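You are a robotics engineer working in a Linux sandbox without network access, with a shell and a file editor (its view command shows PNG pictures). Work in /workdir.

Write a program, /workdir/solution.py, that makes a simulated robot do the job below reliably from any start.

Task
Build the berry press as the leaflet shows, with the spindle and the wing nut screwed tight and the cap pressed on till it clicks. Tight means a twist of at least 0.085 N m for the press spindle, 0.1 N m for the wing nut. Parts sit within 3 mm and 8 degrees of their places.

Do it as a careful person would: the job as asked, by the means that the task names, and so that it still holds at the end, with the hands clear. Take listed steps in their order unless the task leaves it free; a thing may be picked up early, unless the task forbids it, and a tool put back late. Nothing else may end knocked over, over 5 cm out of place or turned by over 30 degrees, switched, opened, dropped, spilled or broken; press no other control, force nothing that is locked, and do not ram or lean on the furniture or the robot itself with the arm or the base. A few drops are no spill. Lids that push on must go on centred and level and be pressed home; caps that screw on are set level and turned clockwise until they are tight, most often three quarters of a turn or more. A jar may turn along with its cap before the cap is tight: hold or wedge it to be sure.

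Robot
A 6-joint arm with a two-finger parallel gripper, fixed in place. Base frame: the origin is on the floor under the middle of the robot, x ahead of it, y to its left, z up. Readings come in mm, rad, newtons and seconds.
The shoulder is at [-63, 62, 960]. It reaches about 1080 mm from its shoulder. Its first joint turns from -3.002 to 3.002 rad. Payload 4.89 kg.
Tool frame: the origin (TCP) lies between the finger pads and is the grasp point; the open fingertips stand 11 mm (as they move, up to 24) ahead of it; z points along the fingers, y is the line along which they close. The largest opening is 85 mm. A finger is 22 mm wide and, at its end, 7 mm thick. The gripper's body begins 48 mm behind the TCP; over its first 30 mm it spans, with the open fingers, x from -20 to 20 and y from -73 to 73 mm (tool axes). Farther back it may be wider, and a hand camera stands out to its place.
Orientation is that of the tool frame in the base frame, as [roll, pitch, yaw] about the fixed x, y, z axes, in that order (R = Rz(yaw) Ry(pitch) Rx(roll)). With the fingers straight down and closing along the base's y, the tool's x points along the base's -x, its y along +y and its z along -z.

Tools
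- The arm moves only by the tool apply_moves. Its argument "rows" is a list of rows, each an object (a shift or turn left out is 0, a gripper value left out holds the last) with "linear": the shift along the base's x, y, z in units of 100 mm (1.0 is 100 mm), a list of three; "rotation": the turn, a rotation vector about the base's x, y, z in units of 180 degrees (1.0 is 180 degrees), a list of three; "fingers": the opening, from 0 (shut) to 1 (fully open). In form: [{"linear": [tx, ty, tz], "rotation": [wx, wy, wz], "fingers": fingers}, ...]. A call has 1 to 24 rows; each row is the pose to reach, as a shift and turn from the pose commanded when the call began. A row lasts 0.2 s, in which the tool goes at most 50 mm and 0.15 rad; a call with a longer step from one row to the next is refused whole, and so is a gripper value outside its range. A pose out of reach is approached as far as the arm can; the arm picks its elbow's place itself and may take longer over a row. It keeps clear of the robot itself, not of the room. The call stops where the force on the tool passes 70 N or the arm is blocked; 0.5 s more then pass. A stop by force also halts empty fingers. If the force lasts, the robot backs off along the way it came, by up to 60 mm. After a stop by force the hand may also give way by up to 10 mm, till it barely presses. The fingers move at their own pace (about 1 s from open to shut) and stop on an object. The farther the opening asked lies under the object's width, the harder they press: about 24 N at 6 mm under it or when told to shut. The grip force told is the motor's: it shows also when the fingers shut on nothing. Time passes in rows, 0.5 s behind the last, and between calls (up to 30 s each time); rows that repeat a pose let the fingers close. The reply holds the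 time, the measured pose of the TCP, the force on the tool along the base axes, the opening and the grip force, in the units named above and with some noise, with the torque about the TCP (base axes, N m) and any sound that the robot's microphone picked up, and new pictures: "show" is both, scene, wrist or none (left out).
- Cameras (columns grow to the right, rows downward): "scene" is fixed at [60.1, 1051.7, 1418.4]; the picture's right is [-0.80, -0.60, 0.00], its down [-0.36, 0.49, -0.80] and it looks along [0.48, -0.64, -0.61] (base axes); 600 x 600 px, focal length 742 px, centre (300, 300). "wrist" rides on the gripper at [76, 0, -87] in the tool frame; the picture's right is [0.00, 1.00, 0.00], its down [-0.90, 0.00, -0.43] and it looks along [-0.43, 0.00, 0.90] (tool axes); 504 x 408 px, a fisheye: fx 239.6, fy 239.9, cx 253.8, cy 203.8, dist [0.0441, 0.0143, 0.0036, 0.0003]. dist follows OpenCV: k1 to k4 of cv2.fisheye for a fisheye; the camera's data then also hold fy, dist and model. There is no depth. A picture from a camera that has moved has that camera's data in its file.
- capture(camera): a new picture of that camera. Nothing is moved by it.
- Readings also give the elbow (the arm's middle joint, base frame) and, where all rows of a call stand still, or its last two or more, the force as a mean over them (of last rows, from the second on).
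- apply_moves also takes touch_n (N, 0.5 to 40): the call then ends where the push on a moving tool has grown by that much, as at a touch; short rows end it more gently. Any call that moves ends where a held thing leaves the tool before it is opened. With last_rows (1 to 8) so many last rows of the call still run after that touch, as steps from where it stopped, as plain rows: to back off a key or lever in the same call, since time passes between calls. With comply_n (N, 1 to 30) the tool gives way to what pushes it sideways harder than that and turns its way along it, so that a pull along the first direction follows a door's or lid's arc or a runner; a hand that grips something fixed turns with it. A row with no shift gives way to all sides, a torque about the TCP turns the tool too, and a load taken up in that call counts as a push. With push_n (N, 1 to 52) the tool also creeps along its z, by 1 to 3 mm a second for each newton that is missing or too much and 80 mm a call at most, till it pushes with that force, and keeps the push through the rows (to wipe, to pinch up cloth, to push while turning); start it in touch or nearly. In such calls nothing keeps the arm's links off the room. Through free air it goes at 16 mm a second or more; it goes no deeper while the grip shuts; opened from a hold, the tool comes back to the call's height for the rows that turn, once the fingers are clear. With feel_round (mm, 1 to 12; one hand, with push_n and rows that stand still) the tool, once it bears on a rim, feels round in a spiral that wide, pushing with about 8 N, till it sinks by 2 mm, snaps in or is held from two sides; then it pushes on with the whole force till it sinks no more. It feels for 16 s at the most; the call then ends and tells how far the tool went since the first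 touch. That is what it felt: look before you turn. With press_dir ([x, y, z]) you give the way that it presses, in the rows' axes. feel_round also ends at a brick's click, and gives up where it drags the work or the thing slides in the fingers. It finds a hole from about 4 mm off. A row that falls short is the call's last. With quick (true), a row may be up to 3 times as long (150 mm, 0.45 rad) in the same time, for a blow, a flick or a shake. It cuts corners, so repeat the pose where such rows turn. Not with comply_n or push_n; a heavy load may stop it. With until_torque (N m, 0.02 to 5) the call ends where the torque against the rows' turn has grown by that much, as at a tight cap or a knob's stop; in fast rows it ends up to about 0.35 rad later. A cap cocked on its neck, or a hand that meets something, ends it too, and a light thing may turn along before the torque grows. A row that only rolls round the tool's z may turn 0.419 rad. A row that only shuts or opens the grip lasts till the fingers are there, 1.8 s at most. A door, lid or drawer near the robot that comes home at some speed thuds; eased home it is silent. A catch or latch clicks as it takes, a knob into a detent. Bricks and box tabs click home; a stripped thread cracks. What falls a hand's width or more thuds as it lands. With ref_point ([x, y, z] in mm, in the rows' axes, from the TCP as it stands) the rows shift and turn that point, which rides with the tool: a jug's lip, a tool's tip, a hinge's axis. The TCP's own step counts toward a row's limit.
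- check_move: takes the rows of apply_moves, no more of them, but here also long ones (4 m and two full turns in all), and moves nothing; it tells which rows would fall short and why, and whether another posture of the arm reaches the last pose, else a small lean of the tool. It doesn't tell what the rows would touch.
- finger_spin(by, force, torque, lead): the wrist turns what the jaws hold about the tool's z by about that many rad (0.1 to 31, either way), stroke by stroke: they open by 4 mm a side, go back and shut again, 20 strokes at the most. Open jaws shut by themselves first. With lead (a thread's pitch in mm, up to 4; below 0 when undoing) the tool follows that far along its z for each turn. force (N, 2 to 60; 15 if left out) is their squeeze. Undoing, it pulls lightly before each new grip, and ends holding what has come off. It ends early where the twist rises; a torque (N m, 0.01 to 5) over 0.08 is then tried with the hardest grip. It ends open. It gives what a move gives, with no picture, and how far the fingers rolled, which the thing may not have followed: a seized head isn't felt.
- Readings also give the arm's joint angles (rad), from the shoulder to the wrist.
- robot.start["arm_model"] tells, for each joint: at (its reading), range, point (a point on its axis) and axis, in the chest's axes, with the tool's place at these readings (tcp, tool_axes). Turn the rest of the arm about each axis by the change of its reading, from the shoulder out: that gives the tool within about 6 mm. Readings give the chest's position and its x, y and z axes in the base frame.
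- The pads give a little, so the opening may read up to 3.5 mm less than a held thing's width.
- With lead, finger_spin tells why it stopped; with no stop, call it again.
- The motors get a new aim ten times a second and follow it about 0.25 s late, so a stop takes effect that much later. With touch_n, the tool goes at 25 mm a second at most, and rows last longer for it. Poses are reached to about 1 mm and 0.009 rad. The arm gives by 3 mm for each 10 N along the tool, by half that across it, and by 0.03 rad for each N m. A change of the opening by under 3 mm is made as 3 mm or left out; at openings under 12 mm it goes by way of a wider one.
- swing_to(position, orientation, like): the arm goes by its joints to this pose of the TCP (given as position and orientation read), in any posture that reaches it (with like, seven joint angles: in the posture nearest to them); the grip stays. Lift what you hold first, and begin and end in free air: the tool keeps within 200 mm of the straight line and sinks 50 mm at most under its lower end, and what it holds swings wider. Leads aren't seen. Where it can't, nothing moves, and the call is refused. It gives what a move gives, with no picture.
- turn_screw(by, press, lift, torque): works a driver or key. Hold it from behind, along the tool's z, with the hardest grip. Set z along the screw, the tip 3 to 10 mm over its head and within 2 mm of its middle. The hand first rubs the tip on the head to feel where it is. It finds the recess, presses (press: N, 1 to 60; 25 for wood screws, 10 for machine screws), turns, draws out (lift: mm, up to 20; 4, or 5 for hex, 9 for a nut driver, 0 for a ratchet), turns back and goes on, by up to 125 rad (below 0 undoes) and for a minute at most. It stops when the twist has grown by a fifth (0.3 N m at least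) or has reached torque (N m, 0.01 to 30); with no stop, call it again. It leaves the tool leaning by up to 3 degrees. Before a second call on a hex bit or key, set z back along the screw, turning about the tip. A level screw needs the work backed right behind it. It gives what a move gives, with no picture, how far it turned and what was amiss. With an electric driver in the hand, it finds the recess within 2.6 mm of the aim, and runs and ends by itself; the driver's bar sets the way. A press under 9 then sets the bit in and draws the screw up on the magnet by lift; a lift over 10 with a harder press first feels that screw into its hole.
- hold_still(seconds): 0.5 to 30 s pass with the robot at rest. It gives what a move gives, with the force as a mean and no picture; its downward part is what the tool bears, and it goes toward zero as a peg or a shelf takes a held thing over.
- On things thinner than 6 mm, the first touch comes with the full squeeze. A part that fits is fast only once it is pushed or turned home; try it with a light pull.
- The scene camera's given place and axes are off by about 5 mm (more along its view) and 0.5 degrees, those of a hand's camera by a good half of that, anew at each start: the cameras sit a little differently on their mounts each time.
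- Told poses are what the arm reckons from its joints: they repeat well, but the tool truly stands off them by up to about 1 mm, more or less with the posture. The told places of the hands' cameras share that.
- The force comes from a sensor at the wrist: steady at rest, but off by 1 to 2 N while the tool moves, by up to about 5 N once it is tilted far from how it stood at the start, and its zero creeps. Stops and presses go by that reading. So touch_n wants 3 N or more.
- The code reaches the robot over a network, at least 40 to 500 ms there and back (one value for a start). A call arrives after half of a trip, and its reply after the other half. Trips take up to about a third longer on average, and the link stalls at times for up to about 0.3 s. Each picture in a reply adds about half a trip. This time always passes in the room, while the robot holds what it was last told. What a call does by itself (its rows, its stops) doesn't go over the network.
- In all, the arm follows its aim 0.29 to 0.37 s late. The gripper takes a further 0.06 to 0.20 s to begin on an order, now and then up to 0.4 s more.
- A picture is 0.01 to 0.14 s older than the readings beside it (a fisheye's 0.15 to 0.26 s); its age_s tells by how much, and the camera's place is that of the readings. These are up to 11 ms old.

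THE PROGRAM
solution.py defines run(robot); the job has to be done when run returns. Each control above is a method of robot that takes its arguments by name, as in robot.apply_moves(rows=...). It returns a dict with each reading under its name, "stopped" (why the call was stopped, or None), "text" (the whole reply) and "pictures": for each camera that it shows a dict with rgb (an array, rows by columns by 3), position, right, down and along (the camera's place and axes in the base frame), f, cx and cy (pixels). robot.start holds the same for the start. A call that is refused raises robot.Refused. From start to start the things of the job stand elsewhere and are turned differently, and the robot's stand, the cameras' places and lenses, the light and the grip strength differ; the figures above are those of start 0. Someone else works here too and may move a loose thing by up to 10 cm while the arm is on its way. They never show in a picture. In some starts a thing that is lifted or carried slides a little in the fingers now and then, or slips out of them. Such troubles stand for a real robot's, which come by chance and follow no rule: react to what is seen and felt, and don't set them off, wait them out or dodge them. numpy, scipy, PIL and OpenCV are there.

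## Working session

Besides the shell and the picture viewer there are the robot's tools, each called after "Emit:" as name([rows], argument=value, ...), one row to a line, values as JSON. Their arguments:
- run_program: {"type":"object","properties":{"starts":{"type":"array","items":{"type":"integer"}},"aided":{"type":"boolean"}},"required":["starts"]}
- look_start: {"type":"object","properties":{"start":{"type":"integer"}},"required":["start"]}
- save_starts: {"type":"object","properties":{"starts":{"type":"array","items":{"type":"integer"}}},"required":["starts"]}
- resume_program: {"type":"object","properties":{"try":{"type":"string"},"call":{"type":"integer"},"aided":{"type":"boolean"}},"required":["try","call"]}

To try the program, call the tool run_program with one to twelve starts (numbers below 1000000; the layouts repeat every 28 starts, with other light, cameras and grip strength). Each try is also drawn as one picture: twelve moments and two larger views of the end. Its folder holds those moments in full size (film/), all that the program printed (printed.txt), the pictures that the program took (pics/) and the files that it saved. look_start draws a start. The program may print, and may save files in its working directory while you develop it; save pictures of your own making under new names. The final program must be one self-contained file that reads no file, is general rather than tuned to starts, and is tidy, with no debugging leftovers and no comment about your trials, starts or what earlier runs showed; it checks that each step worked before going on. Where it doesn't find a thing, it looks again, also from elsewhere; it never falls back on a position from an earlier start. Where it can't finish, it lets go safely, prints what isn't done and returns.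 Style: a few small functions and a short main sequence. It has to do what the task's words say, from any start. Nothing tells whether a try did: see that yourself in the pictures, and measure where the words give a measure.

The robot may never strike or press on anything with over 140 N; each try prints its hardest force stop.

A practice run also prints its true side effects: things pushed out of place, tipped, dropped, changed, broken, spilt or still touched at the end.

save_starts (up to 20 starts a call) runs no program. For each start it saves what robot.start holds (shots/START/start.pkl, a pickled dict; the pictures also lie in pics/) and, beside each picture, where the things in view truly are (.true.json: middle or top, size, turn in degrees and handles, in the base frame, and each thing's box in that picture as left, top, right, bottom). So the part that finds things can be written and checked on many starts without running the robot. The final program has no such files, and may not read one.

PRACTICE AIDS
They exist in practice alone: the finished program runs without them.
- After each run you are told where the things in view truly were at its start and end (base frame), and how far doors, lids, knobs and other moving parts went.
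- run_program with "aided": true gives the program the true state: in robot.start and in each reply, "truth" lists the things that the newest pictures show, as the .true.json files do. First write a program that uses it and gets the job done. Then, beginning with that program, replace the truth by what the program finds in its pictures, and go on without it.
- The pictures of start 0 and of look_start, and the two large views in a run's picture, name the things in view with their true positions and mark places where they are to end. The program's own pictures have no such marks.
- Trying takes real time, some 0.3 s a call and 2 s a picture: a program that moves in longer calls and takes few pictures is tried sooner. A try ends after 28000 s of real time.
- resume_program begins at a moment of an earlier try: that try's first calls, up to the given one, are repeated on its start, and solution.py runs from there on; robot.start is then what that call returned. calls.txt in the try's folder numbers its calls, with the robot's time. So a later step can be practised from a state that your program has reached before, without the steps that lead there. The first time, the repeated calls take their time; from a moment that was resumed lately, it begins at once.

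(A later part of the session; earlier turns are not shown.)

Emit:
run_program(starts=[170,173,174,176,178,179,181,182,184,185,187,191], aided=true)

```text
start 170: the program ran to its end; ended at 1200 s after 391 calls; force stops 0; side effects: none; picture: runs/041_start170/film.png
truly, at the start (base frame, mm): iron press pan middle [539.0, 530.0, 769.0], turned -60.0 degrees; oak stave middle [475.0, 850.0, 785.0], turned 0.0 degrees; oak stave middle [475.0, 805.0, 785.0], turned 0.0 degrees; oak stave middle [475.0, 760.0, 785.0], turned 0.0 degrees; oak stave middle [475.0, 715.0, 785.0], turned 0.0 degrees; oak stave middle [475.0, 670.0, 785.0], turned 0.0 degrees; oak stave middle [535.0, 850.0, 785.0], turned 0.0 degrees; oak stave middle [535.0, 805.0, 785.0], turned 0.0 degrees; oak stave middle [535.0, 760.0, 785.0], turned 0.0 degrees; oak stave middle [535.0, 715.0, 785.0], turned 0.0 degrees; oak stave middle [535.0, 670.0, 785.0], turned 0.0 degrees; steel hoop middle [645.0, 760.0, 757.0], turned -90.0 degrees; pressing plate middle [628.0, 125.0, 779.0], turned -80.0 degrees; pressing block middle [550.0, 355.0, 757.0], turned -90.0 degrees; pressing block middle [445.0, 359.0, 757.0], turned -133.0 degrees; thrust washer middle [436.0, 296.0, 754.0], turned 14.0 degrees
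truly, at the end (base frame, mm): iron press pan middle [539.0, 530.0, 769.0], turned -60.0 degrees; oak stave middle [580.0, 571.0, 809.0], turned -42.0 degrees; oak stave middle [552.0, 583.0, 809.0], turned -6.0 degrees; oak stave middle [516.0, 499.0, 809.0], turned -42.0 degrees; oak stave middle [475.0, 715.0, 785.0], turned 0.0 degrees; oak stave middle [475.0, 670.0, 785.0], turned 0.0 degrees; oak stave middle [573.0, 493.0, 809.0], turned -150.0 degrees; oak stave middle [596.0, 545.0, 809.0], turned -78.0 degrees; oak stave middle [503.0, 554.0, 809.0], turned 67.0 degrees; oak stave middle [592.0, 515.0, 809.0], turned 66.0 degrees; oak stave middle [536.0, 670.0, 785.0], turned 0.0 degrees; steel hoop middle [645.0, 760.0, 757.0], turned -90.0 degrees; pressing plate middle [628.0, 125.0, 779.0], turned -80.0 degrees; pressing block middle [550.0, 355.0, 757.0], turned -90.0 degrees; pressing block middle [445.0, 359.0, 757.0], turned -133.0 degrees; thrust washer middle [436.0, 296.0, 754.0], turned 14.0 degrees
Trying again: the stave slipped out of the fingers.
Trying again: the stave did not go in.
Trying again: the stave slipped out of the fingers.
Trying again: the stave did not go in.
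Trying again: the stave did not go in.
Trying again: the stave did not go in.
Trying again: the stave did not go in.
Trying again: the stave did not go in.
Trying again: the stave did not go in.
Stopped: the stave could not be fitted. Not done: stave, stave, stave, stave, hoop, spindle, plate, block, block, washer, wing nut, cap.

start 173: the program ran to its end; ended at 706 s after 309 calls; force stops 0; side effects: none; picture: runs/041_start173/film.png
truly, at the start (base frame, mm): iron press pan middle [516.0, 410.0, 769.0], turned -13.0 degrees; oak stave middle [425.0, 750.0, 785.0], turned 0.0 degrees; oak stave middle [425.0, 705.0, 785.0], turned 0.0 degrees; oak stave middle [425.0, 660.0, 785.0], turned 0.0 degrees; oak stave middle [425.0, 615.0, 785.0], turned 0.0 degrees; oak stave middle [425.0, 570.0, 785.0], turned 0.0 degrees; oak stave middle [485.0, 750.0, 785.0], turned 0.0 degrees; oak stave middle [485.0, 705.0, 785.0], turned 0.0 degrees; oak stave middle [485.0, 660.0, 785.0], turned 0.0 degrees; oak stave middle [485.0, 615.0, 785.0], turned 0.0 degrees; oak stave middle [485.0, 570.0, 785.0], turned 0.0 degrees; steel hoop middle [595.0, 660.0, 757.0], turned -90.0 degrees; pressing plate middle [605.0, 160.0, 783.0], turned -90.0 degrees; pressing block middle [500.0, 255.0, 757.0], turned -90.0 degrees; pressing block middle [395.0, 259.0, 757.0], turned 75.0 degrees; thrust washer middle [500.0, 165.0, 754.0], turned -90.0 degrees
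truly, at the end (base frame, mm): iron press pan middle [516.0, 410.0, 769.0], turned -13.0 degrees; oak stave middle [543.0, 462.0, 809.0], turned -31.0 degrees; oak stave middle [473.0, 401.0, 809.0], turned 113.0 degrees; oak stave middle [563.0, 439.0, 809.0], turned 113.0 degrees; oak stave middle [550.0, 383.0, 809.0], turned 41.0 degrees; oak stave middle [493.0, 379.0, 809.0], turned -31.0 degrees; oak stave middle [565.0, 409.0, 809.0], turned 77.0 degrees; oak stave middle [487.0, 457.0, 809.0], turned 41.0 degrees; oak stave middle [522.0, 372.0, 809.0], turned 5.0 degrees; oak stave middle [514.0, 469.0, 809.0], turned 5.0 degrees; oak stave middle [471.0, 431.0, 809.0], turned 77.0 degrees; steel hoop middle [595.0, 660.0, 757.0], turned -90.0 degrees; pressing plate middle [605.0, 160.0, 783.0], turned -90.0 degrees; pressing block middle [500.0, 255.0, 757.0], turned -90.0 degrees; pressing block middle [395.0, 259.0, 757.0], turned 75.0 degrees; thrust washer middle [500.0, 165.0, 754.0], turned -90.0 degrees
Trying again: the stave slipped out of the fingers.
Trying again: the stave slipped out of the fingers.
Stopped: end of test. Not done: hoop, spindle, plate, block, block, washer, wing nut, cap.

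start 174: the program ran to its end; ended at 815 s after 369 calls; force stops 0; side effects: none; picture: runs/041_start174/film.png
truly, at the start (base frame, mm): iron press pan middle [529.0, 539.0, 769.0], turned -63.0 degrees; oak stave middle [475.0, 850.0, 785.0], turned 0.0 degrees; oak stave middle [475.0, 805.0, 785.0], turned 0.0 degrees; oak stave middle [475.0, 760.0, 785.0], turned 0.0 degrees; oak stave middle [475.0, 715.0, 785.0], turned 0.0 degrees; oak stave middle [475.0, 670.0, 785.0], turned 0.0 degrees; oak stave middle [535.0, 850.0, 785.0], turned 0.0 degrees; oak stave middle [535.0, 805.0, 785.0], turned 0.0 degrees; oak stave middle [535.0, 760.0, 785.0], turned 0.0 degrees; oak stave middle [535.0, 715.0, 785.0], turned 0.0 degrees; oak stave middle [535.0, 670.0, 785.0], turned 0.0 degrees; steel hoop middle [645.0, 760.0, 757.0], turned -90.0 degrees; pressing plate middle [655.0, 260.0, 783.0], turned -90.0 degrees; pressing block middle [550.0, 355.0, 757.0], turned -90.0 degrees; pressing block middle [447.0, 385.0, 757.0], turned 28.0 degrees; thrust washer middle [575.0, 77.0, 744.0], turned -22.0 degrees
truly, at the end (base frame, mm): iron press pan middle [529.0, 539.0, 769.0], turned -63.0 degrees; oak stave middle [490.0, 536.0, 809.0], turned 98.0 degrees; oak stave middle [546.0, 591.0, 809.0], turned -9.0 degrees; oak stave middle [503.0, 510.0, 809.0], turned -45.0 degrees; oak stave middle [572.0, 577.0, 809.0], turned -45.0 degrees; oak stave middle [517.0, 587.0, 809.0], turned 26.0 degrees; oak stave middle [560.0, 500.0, 809.0], turned 27.0 degrees; oak stave middle [586.0, 550.0, 809.0], turned -81.0 degrees; oak stave middle [495.0, 566.0, 809.0], turned -117.0 degrees; oak stave middle [581.0, 521.0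, 809.0], turned 63.0 degrees; oak stave middle [530.0, 495.0, 809.0], turned 170.0 degrees; steel hoop middle [645.0, 760.0, 757.0], turned -90.0 degrees; pressing plate middle [655.0, 260.0, 783.0], turned -90.0 degrees; pressing block middle [550.0, 355.0, 757.0], turned -90.0 degrees; pressing block middle [447.0, 385.0, 757.0], turned 28.0 degrees; thrust washer middle [575.0, 77.0, 744.0], turned -22.0 degrees
Trying again: the stave slipped out of the fingers.
Trying again: the stave slipped out of the fingers.
Stopped: end of test. Not done: hoop, spindle, plate, block, block, washer, wing nut, cap.

start 176: the program ran to its end; ended at 1052 s after 371 calls; force stops 0; side effects: none; picture: runs/041_start176/film.png
truly, at the start (base frame, mm): iron press pan middle [531.0, 548.0, 769.0], turned -172.0 degrees; oak stave middle [375.0, 850.0, 785.0], turned 0.0 degrees; oak stave middle [375.0, 805.0, 785.0], turned 0.0 degrees; oak stave middle [375.0, 760.0, 785.0], turned 0.0 degrees; oak stave middle [375.0, 715.0, 785.0], turned 0.0 degrees; oak stave middle [375.0, 670.0, 785.0], turned 0.0 degrees; oak stave middle [435.0, 850.0, 785.0], turned 0.0 degrees; oak stave middle [435.0, 805.0, 785.0], turned 0.0 degrees; oak stave middle [435.0, 760.0, 785.0], turned 0.0 degrees; oak stave middle [435.0, 715.0, 785.0], turned 0.0 degrees; oak stave middle [435.0, 670.0, 785.0], turned 0.0 degrees; steel hoop middle [545.0, 760.0, 757.0], turned -90.0 degrees; pressing plate middle [430.0, 109.0, 773.0], turned 87.0 degrees; pressing block middle [450.0, 355.0, 757.0], turned -90.0 degrees; pressing block middle [380.0, 355.0, 757.0], turned -90.0 degrees; thrust washer middle [556.0, 145.0, 751.0], turned 72.0 degrees
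truly, at the end (base frame, mm): iron press pan middle [531.0, 548.0, 769.0], turned -172.0 degrees; oak stave middle [521.0, 490.0, 793.0], turned -11.0 degrees; oak stave middle [375.0, 781.0, 779.0], turned -5.0 degrees; oak stave middle [375.0, 750.0, 784.0], turned 0.0 degrees; oak stave middle [375.0, 715.0, 785.0], turned 0.0 degrees; oak stave middle [375.0, 670.0, 785.0], turned 0.0 degrees; oak stave middle [484.0, 532.0, 809.0], turned -82.0 degrees; oak stave middle [437.0, 818.0, 762.0], turned 0.0 degrees; oak stave middle [435.0, 760.0, 785.0], turned 0.0 degrees; oak stave middle [435.0, 715.0, 785.0], turned 0.0 degrees; oak stave middle [435.0, 670.0, 785.0], turned 0.0 degrees; steel hoop middle [545.0, 760.0, 757.0], turned -90.0 degrees; pressing plate middle [430.0, 109.0, 773.0], turned 87.0 degrees; pressing block middle [450.0, 355.0, 757.0], turned -90.0 degrees; pressing block middle [380.0, 355.0, 757.0], turned -90.0 degrees; press spindle middle [560.0, 380.0, 821.0], turned -90.0 degrees
Trying again: the stave slipped out of the fingers.
Trying again: the stave did not go in.
Trying again: the stave did not go in.
Trying again: the stave did not go in.
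Trying again: the stave did not go in.
Trying again: the stave did not go in.
Trying again: the stave did not go in.
Trying again: the stave was not found.
Stopped: the stave could not be fitted. Not done: stave, stave, stave, stave, stave, stave, stave, stave, stave, hoop, spindle, plate, block, block, washer, wing nut, cap.

start 178: the program ran to its end; ended at 988 s after 446 calls; force stops 0; side effects: none; picture: runs/041_start178/film.png
truly, at the start (base frame, mm): iron press pan middle [555.0, 420.0, 769.0], turned -90.0 degrees; oak stave middle [425.0, 750.0, 785.0], turned 0.0 degrees; oak stave middle [425.0, 705.0, 785.0], turned 0.0 degrees; oak stave middle [425.0, 660.0, 785.0], turned 0.0 degrees; oak stave middle [425.0, 615.0, 785.0], turned 0.0 degrees; oak stave middle [425.0, 570.0, 785.0], turned 0.0 degrees; oak stave middle [485.0, 750.0, 785.0], turned 0.0 degrees; oak stave middle [485.0, 705.0, 785.0], turned 0.0 degrees; oak stave middle [485.0, 660.0, 785.0], turned 0.0 degrees; oak stave middle [485.0, 615.0, 785.0], turned 0.0 degrees; oak stave middle [485.0, 570.0, 785.0], turned 0.0 degrees; steel hoop middle [595.0, 660.0, 757.0], turned -90.0 degrees; pressing plate middle [605.0, 160.0, 783.0], turned -90.0 degrees; pressing block middle [390.0, 331.0, 757.0], turned -117.0 degrees; pressing block middle [430.0, 255.0, 757.0], turned -90.0 degrees; thrust washer middle [624.0, 58.0, 754.0], turned 83.0 degrees
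truly, at the end (base frame, mm): iron press pan middle [555.0, 420.0, 769.0], turned -90.0 degrees; oak stave middle [593.0, 459.0, 809.0], turned 144.0 degrees; oak stave middle [536.0, 459.0, 809.0], turned 36.0 degrees; oak stave middle [593.0, 380.0, 809.0], turned 36.0 degrees; oak stave middle [519.0, 435.0, 809.0], turned -108.0 degrees; oak stave middle [537.0, 380.0, 809.0], turned -36.0 degrees; oak stave middle [565.0, 372.0, 809.0], turned 0.0 degrees; oak stave middle [611.0, 405.0, 809.0], turned 72.0 degrees; oak stave middle [519.0, 405.0, 809.0], turned 108.0 degrees; oak stave middle [611.0, 435.0, 809.0], turned 108.0 degrees; oak stave middle [565.0, 468.0, 809.0], turned 0.0 degrees; steel hoop middle [595.0, 660.0, 757.0], turned -90.0 degrees; pressing plate middle [605.0, 160.0, 783.0], turned -90.0 degrees; pressing block middle [390.0, 331.0, 757.0], turned -117.0 degrees; pressing block middle [430.0, 255.0, 757.0], turned -90.0 degrees; thrust washer middle [624.0, 58.0, 754.0], turned 83.0 degrees
Trying again: the stave slipped out of the fingers.
Trying again: the stave slipped out of the fingers.
Trying again: the stave was not found.
Stopped: end of test. Not done: hoop, spindle, plate, block, block, washer, wing nut, cap.

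start 179: the program ran to its end; ended at 952 s after 422 calls; force stops 0; side effects: none; picture: runs/041_start179/film.png
truly, at the start (base frame, mm): iron press pan middle [555.0, 520.0, 769.0], turned -90.0 degrees; oak stave middle [425.0, 850.0, 785.0], turned 0.0 degrees; oak stave middle [425.0, 805.0, 785.0], turned 0.0 degrees; oak stave middle [425.0, 760.0, 785.0], turned 0.0 degrees; oak stave middle [425.0, 715.0, 785.0], turned 0.0 degrees; oak stave middle [425.0, 670.0, 785.0], turned 0.0 degrees; oak stave middle [485.0, 850.0, 785.0], turned 0.0 degrees; oak stave middle [485.0, 805.0, 785.0], turned 0.0 degrees; oak stave middle [485.0, 760.0, 785.0], turned 0.0 degrees; oak stave middle [485.0, 715.0, 785.0], turned 0.0 degrees; oak stave middle [485.0, 670.0, 785.0], turned 0.0 degrees; steel hoop middle [595.0, 760.0, 757.0], turned -90.0 degrees; pressing plate middle [605.0, 260.0, 783.0], turned -90.0 degrees; pressing block middle [500.0, 355.0, 757.0], turned -90.0 degrees; pressing block middle [430.0, 355.0, 757.0], turned -90.0 degrees; thrust washer middle [423.0, 147.0, 753.0], turned -76.0 degrees
truly, at the end (base frame, mm): iron press pan middle [555.0, 520.0, 769.0], turned -90.0 degrees; oak stave middle [537.0, 481.0, 809.0], turned 145.0 degrees; oak stave middle [593.0, 560.0, 809.0], turned -37.0 degrees; oak stave middle [519.0, 505.0, 809.0], turned 108.0 degrees; oak stave middle [612.0, 535.0, 809.0], turned 108.0 degrees; oak stave middle [565.0, 569.0, 809.0], turned 0.0 degrees; oak stave middle [566.0, 472.0, 809.0], turned 0.0 degrees; oak stave middle [611.0, 506.0, 809.0], turned -108.0 degrees; oak stave middle [536.0, 560.0, 809.0], turned 36.0 degrees; oak stave middle [594.0, 481.0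, 809.0], turned 36.0 degrees; oak stave middle [519.0, 536.0, 809.0], turned 72.0 degrees; steel hoop middle [595.0, 760.0, 757.0], turned -90.0 degrees; pressing plate middle [605.0, 260.0, 783.0], turned -90.0 degrees; pressing block middle [500.0, 355.0, 757.0], turned -90.0 degrees; pressing block middle [430.0, 355.0, 757.0], turned -90.0 degrees; thrust washer middle [423.0, 146.0, 752.0], turned -76.0 degrees
Trying again: the stave slipped out of the fingers.
Trying again: the stave slipped out of the fingers.
Trying again: the stave slipped out of the fingers.
Stopped: end of test. Not done: hoop, spindle, plate, block, block, washer, wing nut, cap.

start 181: the program ran to its end; ended at 1237 s after 585 calls; force stops 0; side effects: none; picture: runs/041_start181/film.png
truly, at the start (base frame, mm): iron press pan middle [563.0, 561.0, 769.0], turned -3.0 degrees; oak stave middle [425.0, 850.0, 785.0], turned 0.0 degrees; oak stave middle [425.0, 805.0, 785.0], turned 0.0 degrees; oak stave middle [425.0, 760.0, 785.0], turned 0.0 degrees; oak stave middle [425.0, 715.0, 785.0], turned 0.0 degrees; oak stave middle [425.0, 670.0, 785.0], turned 0.0 degrees; oak stave middle [485.0, 850.0, 785.0], turned 0.0 degrees; oak stave middle [485.0, 805.0, 785.0], turned 0.0 degrees; oak stave middle [485.0, 760.0, 785.0], turned 0.0 degrees; oak stave middle [485.0, 715.0, 785.0], turned 0.0 degrees; oak stave middle [485.0, 670.0, 785.0], turned 0.0 degrees; steel hoop middle [595.0, 760.0, 757.0], turned -90.0 degrees; pressing plate middle [605.0, 260.0, 783.0], turned -90.0 degrees; pressing block middle [500.0, 355.0, 757.0], turned -90.0 degrees; pressing block middle [430.0, 355.0, 757.0], turned -90.0 degrees; thrust washer middle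 [611.0, 103.0, 744.0], turned -133.0 degrees
truly, at the end (base frame, mm): iron press pan middle [564.0, 561.0, 769.0], turned -3.0 degrees; oak stave middle [536.0, 552.0, 809.0], turned -50.0 degrees; oak stave middle [522.0, 542.0, 811.0], turned -57.0 degrees; oak stave middle [527.0, 602.0, 809.0], turned -129.0 degrees; oak stave middle [552.0, 618.0, 809.0], turned 14.0 degrees; oak stave middle [516.0, 573.0, 809.0], turned 87.0 degrees; oak stave middle [613.0, 569.0, 809.0], turned -93.0 degrees; oak stave middle [582.0, 616.0, 809.0], turned 159.0 degrees; oak stave middle [576.0, 524.0, 809.0], turned 15.0 degrees; oak stave middle [605.0, 598.0, 809.0], turned 123.0 degrees; oak stave middle [547.0, 526.0, 809.0], turned 159.0 degrees; steel hoop middle [595.0, 760.0, 757.0], turned -90.0 degrees; pressing plate middle [605.0, 260.0, 783.0], turned -90.0 degrees; pressing block middle [500.0, 355.0, 757.0], turned -90.0 degrees; pressing block middle [430.0, 355.0, 757.0], turned -90.0 degrees; thrust washer middle [611.0, 103.0, 744.0], turned -133.0 degrees
Trying again: the stave slipped out of the fingers.
Trying again: the stave was not found.
Trying again: the stave slipped out of the fingers.
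Trying again: the stave was not found.
Stopped: test: lost twice. Not done: stave, hoop, spindle, plate, block, block, washer, wing nut, cap.

start 182: the program ran to its end; ended at 852 s after 404 calls; force stops 0; side effects: none; picture: runs/041_start182/film.png
truly, at the start (base frame, mm): iron press pan middle [439.0, 578.0, 769.0], turned 43.0 degrees; oak stave middle [325.0, 900.0, 785.0], turned 0.0 degrees; oak stave middle [325.0, 855.0, 785.0], turned 0.0 degrees; oak stave middle [325.0, 810.0, 785.0], turned 0.0 degrees; oak stave middle [325.0, 765.0, 785.0], turned 0.0 degrees; oak stave middle [325.0, 720.0, 785.0], turned 0.0 degrees; oak stave middle [385.0, 900.0, 785.0], turned 0.0 degrees; oak stave middle [385.0, 855.0, 785.0], turned 0.0 degrees; oak stave middle [385.0, 810.0, 785.0], turned 0.0 degrees; oak stave middle [385.0, 765.0, 785.0], turned 0.0 degrees; oak stave middle [385.0, 720.0, 785.0], turned 0.0 degrees; steel hoop middle [495.0, 810.0, 757.0], turned -90.0 degrees; pressing plate middle [505.0, 310.0, 783.0], turned -90.0 degrees; pressing block middle [400.0, 405.0, 757.0], turned -90.0 degrees; pressing block middle [296.0, 385.0, 757.0], turned 37.0 degrees; thrust washer middle [498.0, 138.0, 744.0], turned -102.0 degrees
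truly, at the end (base frame, mm): iron press pan middle [439.0, 578.0, 769.0], turned 42.0 degrees; oak stave middle [480.0, 590.0, 809.0], turned 96.0 degrees; oak stave middle [384.0, 579.0, 809.0], turned -83.0 degrees; oak stave middle [474.0, 561.0, 809.0], turned 61.0 degrees; oak stave middle [390.0, 609.0, 809.0], turned 61.0 degrees; oak stave middle [396.0, 553.0, 809.0], turned 132.0 degrees; oak stave middle [468.0, 617.0, 809.0], turned -48.0 degrees; oak stave middle [412.0, 629.0, 809.0], turned 25.0 degrees; oak stave middle [422.0, 537.0, 809.0], turned -12.0 degrees; oak stave middle [441.0, 633.0, 809.0], turned -11.0 degrees; oak stave middle [452.0, 541.0, 809.0], turned -156.0 degrees; steel hoop middle [495.0, 810.0, 757.0], turned -90.0 degrees; pressing plate middle [505.0, 310.0, 783.0], turned -90.0 degrees; pressing block middle [400.0, 405.0, 757.0], turned -90.0 degrees; pressing block middle [296.0, 385.0, 757.0], turned 37.0 degrees; thrust washer middle [498.0, 138.0, 744.0], turned -102.0 degrees
Trying again: the stave slipped out of the fingers.
Trying again: the stave slipped out of the fingers.
Trying again: the fingers missed the stave.
Trying again: the fingers missed the stave.
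Stopped: end of test. Not done: hoop, spindle, plate, block, block, washer, wing nut, cap.

start 184: the program ran to its end; ended at 1054 s after 525 calls; force stops 0; side effects: bp stave9 on the floor; picture: runs/041_start184/film.png
truly, at the start (base frame, mm): iron press pan middle [485.0, 465.0, 769.0], turned -89.0 degrees; oak stave middle [459.0, 754.0, 785.0], turned 0.0 degrees; oak stave middle [459.0, 709.0, 785.0], turned 0.0 degrees; oak stave middle [459.0, 664.0, 785.0], turned 0.0 degrees; oak stave middle [459.0, 619.0, 785.0], turned 0.0 degrees; oak stave middle [459.0, 574.0, 785.0], turned 0.0 degrees; oak stave middle [519.0, 754.0, 785.0], turned 0.0 degrees; oak stave middle [519.0, 709.0, 785.0], turned 0.0 degrees; oak stave middle [519.0, 664.0, 785.0], turned 0.0 degrees; oak stave middle [519.0, 619.0, 785.0], turned 0.0 degrees; oak stave middle [519.0, 574.0, 785.0], turned 0.0 degrees; steel hoop middle [629.0, 664.0, 757.0], turned -90.0 degrees; pressing plate middle [639.0, 164.0, 783.0], turned -90.0 degrees; pressing block middle [534.0, 259.0, 757.0], turned -90.0 degrees; pressing block middle [464.0, 259.0, 757.0], turned -90.0 degrees; thrust washer middle [637.0, 56.0, 754.0], turned -171.0 degrees
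truly, at the end (base frame, mm): iron press pan middle [485.0, 465.0, 769.0], turned -89.0 degrees; oak stave middle [500.0, 467.0, 788.0], turned 149.0 degrees; oak stave middle [523.0, 505.0, 809.0], turned -36.0 degrees; oak stave middle [450.0, 450.0, 809.0], turned 109.0 degrees; oak stave middle [541.0, 481.0, 809.0], turned 109.0 degrees; oak stave middle [494.0, 514.0, 809.0], turned 1.0 degrees; oak stave middle [496.0, 417.0, 809.0], turned 1.0 degrees; oak stave middle [541.0, 451.0, 809.0], turned 73.0 degrees; oak stave middle [467.0, 504.0, 809.0], turned 37.0 degrees; oak stave middle [524.0, 427.0, 809.0], turned 37.0 degrees; oak stave middle [-102.0, 599.0, 7.0], turned -23.0 degrees; steel hoop middle [629.0, 664.0, 757.0], turned -90.0 degrees; pressing block middle [534.0, 259.0, 757.0], turned -90.0 degrees; pressing block middle [464.0, 259.0, 757.0], turned -90.0 degrees; wing nut middle [464.0, 139.0, 758.0], turned -90.0 degrees; spindle cap middle [447.0, 61.0, 760.0], turned 103.0 degrees
Trying again: the stave slipped out of the fingers.
Trying again: the stave slipped out of the fingers.
Trying again: the stave was not found.
Trying again: the stave was not found.
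Stopped: test: lost twice. Not done: stave, stave, hoop, spindle, plate, block, block, washer, wing nut, cap.

start 185: the program ran to its end; ended at 769 s after 339 calls; force stops 0; side effects: none; picture: runs/041_start185/film.png
truly, at the start (base frame, mm): iron press pan middle [639.0, 417.0, 769.0], turned -96.0 degrees; oak stave middle [475.0, 750.0, 785.0], turned 0.0 degrees; oak stave middle [475.0, 705.0, 785.0], turned 0.0 degrees; oak stave middle [475.0, 660.0, 785.0], turned 0.0 degrees; oak stave middle [475.0, 615.0, 785.0], turned 0.0 degrees; oak stave middle [475.0, 570.0, 785.0], turned 0.0 degrees; oak stave middle [535.0, 750.0, 785.0], turned 0.0 degrees; oak stave middle [535.0, 705.0, 785.0], turned 0.0 degrees; oak stave middle [535.0, 660.0, 785.0], turned 0.0 degrees; oak stave middle [535.0, 615.0, 785.0], turned 0.0 degrees; oak stave middle [535.0, 570.0, 785.0], turned 0.0 degrees; steel hoop middle [645.0, 660.0, 757.0], turned -90.0 degrees; pressing plate middle [655.0, 160.0, 783.0], turned -90.0 degrees; pressing block middle [550.0, 255.0, 757.0], turned -90.0 degrees; pressing block middle [480.0, 255.0, 757.0], turned -90.0 degrees; thrust washer middle [464.0, 119.0, 754.0], turned -139.0 degrees
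truly, at the end (base frame, mm): iron press pan middle [639.0, 417.0, 769.0], turned -96.0 degrees; oak stave middle [681.0, 452.0, 809.0], turned 138.0 degrees; oak stave middle [625.0, 458.0, 809.0], turned 30.0 degrees; oak stave middle [673.0, 374.0, 809.0], turned 30.0 degrees; oak stave middle [654.0, 464.0, 809.0], turned -6.0 degrees; oak stave middle [605.0, 436.0, 809.0], turned 66.0 degrees; oak stave middle [644.0, 368.0, 809.0], turned -6.0 degrees; oak stave middle [694.0, 396.0, 809.0], turned 66.0 degrees; oak stave middle [602.0, 406.0, 809.0], turned 102.0 degrees; oak stave middle [696.0, 426.0, 809.0], turned 102.0 degrees; oak stave middle [616.0, 381.0, 809.0], turned -42.0 degrees; steel hoop middle [645.0, 660.0, 757.0], turned -90.0 degrees; pressing plate middle [655.0, 160.0, 783.0], turned -90.0 degrees; pressing block middle [550.0, 255.0, 757.0], turned -90.0 degrees; pressing block middle [480.0, 255.0, 757.0], turned -90.0 degrees; thrust washer middle [464.0, 119.0, 754.0], turned -139.0 degrees
Trying again: the stave slipped out of the fingers.
Trying again: the stave slipped out of the fingers.
Stopped: end of test. Not done: hoop, spindle, plate, block, block, washer, wing nut, cap.

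start 187: the program ran to its end; ended at 1147 s after 576 calls; force stops 0; side effects: bp stave0 on the floor; picture: runs/041_start187/film.png
truly, at the start (base frame, mm): iron press pan middle [489.0, 573.0, 769.0], turned 137.0 degrees; oak stave middle [399.0, 902.0, 785.0], turned 2.0 degrees; oak stave middle [400.0, 857.0, 785.0], turned 2.0 degrees; oak stave middle [402.0, 812.0, 785.0], turned 2.0 degrees; oak stave middle [403.0, 767.0, 785.0], turned 2.0 degrees; oak stave middle [405.0, 722.0, 785.0], turned 2.0 degrees; oak stave middle [459.0, 904.0, 785.0], turned 2.0 degrees; oak stave middle [460.0, 859.0, 785.0], turned 2.0 degrees; oak stave middle [462.0, 814.0, 785.0], turned 2.0 degrees; oak stave middle [463.0, 769.0, 785.0], turned 2.0 degrees; oak stave middle [465.0, 724.0, 785.0], turned 2.0 degrees; steel hoop middle [572.0, 818.0, 757.0], turned -88.0 degrees; pressing plate middle [598.0, 318.0, 783.0], turned -88.0 degrees; pressing block middle [490.0, 410.0, 757.0], turned -88.0 degrees; pressing block middle [395.0, 378.0, 757.0], turned 56.0 degrees; thrust washer middle [467.0, 200.0, 752.0], turned -6.0 degrees
truly, at the end (base frame, mm): iron press pan middle [489.0, 573.0, 769.0], turned 137.0 degrees; oak stave middle [303.0, 796.0, 7.0], turned -111.0 degrees; oak stave middle [492.0, 518.0, 809.0], turned 11.0 degrees; oak stave middle [503.0, 609.0, 809.0], turned -25.0 degrees; oak stave middle [462.0, 521.0, 809.0], turned -25.0 degrees; oak stave middle [518.0, 533.0, 809.0], turned 47.0 degrees; oak stave middle [447.0, 599.0, 809.0], turned -133.0 degrees; oak stave middle [441.0, 542.0, 809.0], turned -61.0 degrees; oak stave middle [531.0, 560.0, 809.0], turned 83.0 degrees; oak stave middle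 [434.0, 571.0, 809.0], turned 83.0 degrees; oak stave middle [525.0, 589.0, 809.0], turned 119.0 degrees; steel hoop middle [572.0, 818.0, 757.0], turned -88.0 degrees; pressing plate middle [598.0, 318.0, 783.0], turned -88.0 degrees; pressing block middle [490.0, 410.0, 757.0], turned -88.0 degrees; pressing block middle [395.0, 378.0, 757.0], turned 56.0 degrees; thrust washer middle [467.0, 199.0, 751.0], turned -6.0 degrees
Trying again: the stave slipped out of the fingers.
Trying again: the stave has moved.
Trying again: the stave slipped out of the fingers.
Trying again: the stave was not found.
Trying again: the stave was not found.
Stopped: test: lost twice. Not done: stave, hoop, spindle, plate, block, block, washer, wing nut, cap.

start 191: the program ran to its end; ended at 826 s after 368 calls; force stops 0; side effects: none; picture: runs/041_start191/film.png
truly, at the start (base frame, mm): iron press pan middle [381.0, 435.0, 769.0], turned -141.0 degrees; oak stave middle [375.0, 750.0, 785.0], turned 0.0 degrees; oak stave middle [375.0, 705.0, 785.0], turned 0.0 degrees; oak stave middle [375.0, 660.0, 785.0], turned 0.0 degrees; oak stave middle [375.0, 615.0, 785.0], turned 0.0 degrees; oak stave middle [375.0, 570.0, 785.0], turned 0.0 degrees; oak stave middle [435.0, 750.0, 785.0], turned 0.0 degrees; oak stave middle [435.0, 705.0, 785.0], turned 0.0 degrees; oak stave middle [435.0, 660.0, 785.0], turned 0.0 degrees; oak stave middle [435.0, 615.0, 785.0], turned 0.0 degrees; oak stave middle [435.0, 570.0, 785.0], turned 0.0 degrees; steel hoop middle [545.0, 660.0, 757.0], turned -90.0 degrees; pressing plate middle [509.0, 10.0, 778.0], turned 60.0 degrees; pressing block middle [450.0, 255.0, 757.0], turned -90.0 degrees; pressing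 block middle [380.0, 255.0, 757.0], turned -90.0 degrees; thrust washer middle [422.0, -19.0, 744.0], turned 177.0 degrees
truly, at the end (base frame, mm): iron press pan middle [381.0, 435.0, 769.0], turned -142.0 degrees; oak stave middle [370.0, 472.0, 809.0], turned 20.0 degrees; oak stave middle [435.0, 429.0, 809.0], turned 92.0 degrees; oak stave middle [347.0, 453.0, 809.0], turned -124.0 degrees; oak stave middle [428.0, 400.0, 809.0], turned 57.0 degrees; oak stave middle [425.0, 457.0, 809.0], turned -52.0 degrees; oak stave middle [349.0, 397.0, 809.0], turned -52.0 degrees; oak stave middle [404.0, 381.0, 809.0], turned 20.0 degrees; oak stave middle [400.0, 473.0, 809.0], turned -16.0 degrees; oak stave middle [374.0, 380.0, 809.0], turned -16.0 degrees; oak stave middle [339.0, 425.0, 809.0], turned 92.0 degrees; steel hoop middle [545.0, 660.0, 757.0], turned -90.0 degrees; pressing block middle [450.0, 255.0, 757.0], turned -90.0 degrees; pressing block middle [380.0, 255.0, 757.0], turned -90.0 degrees; thrust washer middle [422.0, -19.0, 744.0], turned 177.0 degrees; press spindle middle [560.0, 280.0, 821.0], turned -90.0 degrees
Trying again: the stave slipped out of the fingers.
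Trying again: the stave slipped out of the fingers.
Stopped: end of test. Not done: hoop, spindle, plate, block, block, washer, wing nut, cap.
```

```bash
cd /workdir && wc -l src/* && cat mk.sh
```

```text
  130 src/1_geometry.py
  172 src/2_parts.py
  381 src/3_vision.py
  116 src/4_arm.py
  258 src/5_bench.py
  349 src/6_build.py
 1406 total
#!/bin/bash
cd /workdir; cat src/[0-9]*.py > solution.py; [ "$1" = final ] || cat w/trace.py $1 >> solution.py; python3 -m pyflakes solution.py 2>/dev/null; python3 -c "import ast;ast.parse(open('/workdir/solution.py').read())"; wc -l solution.py
```

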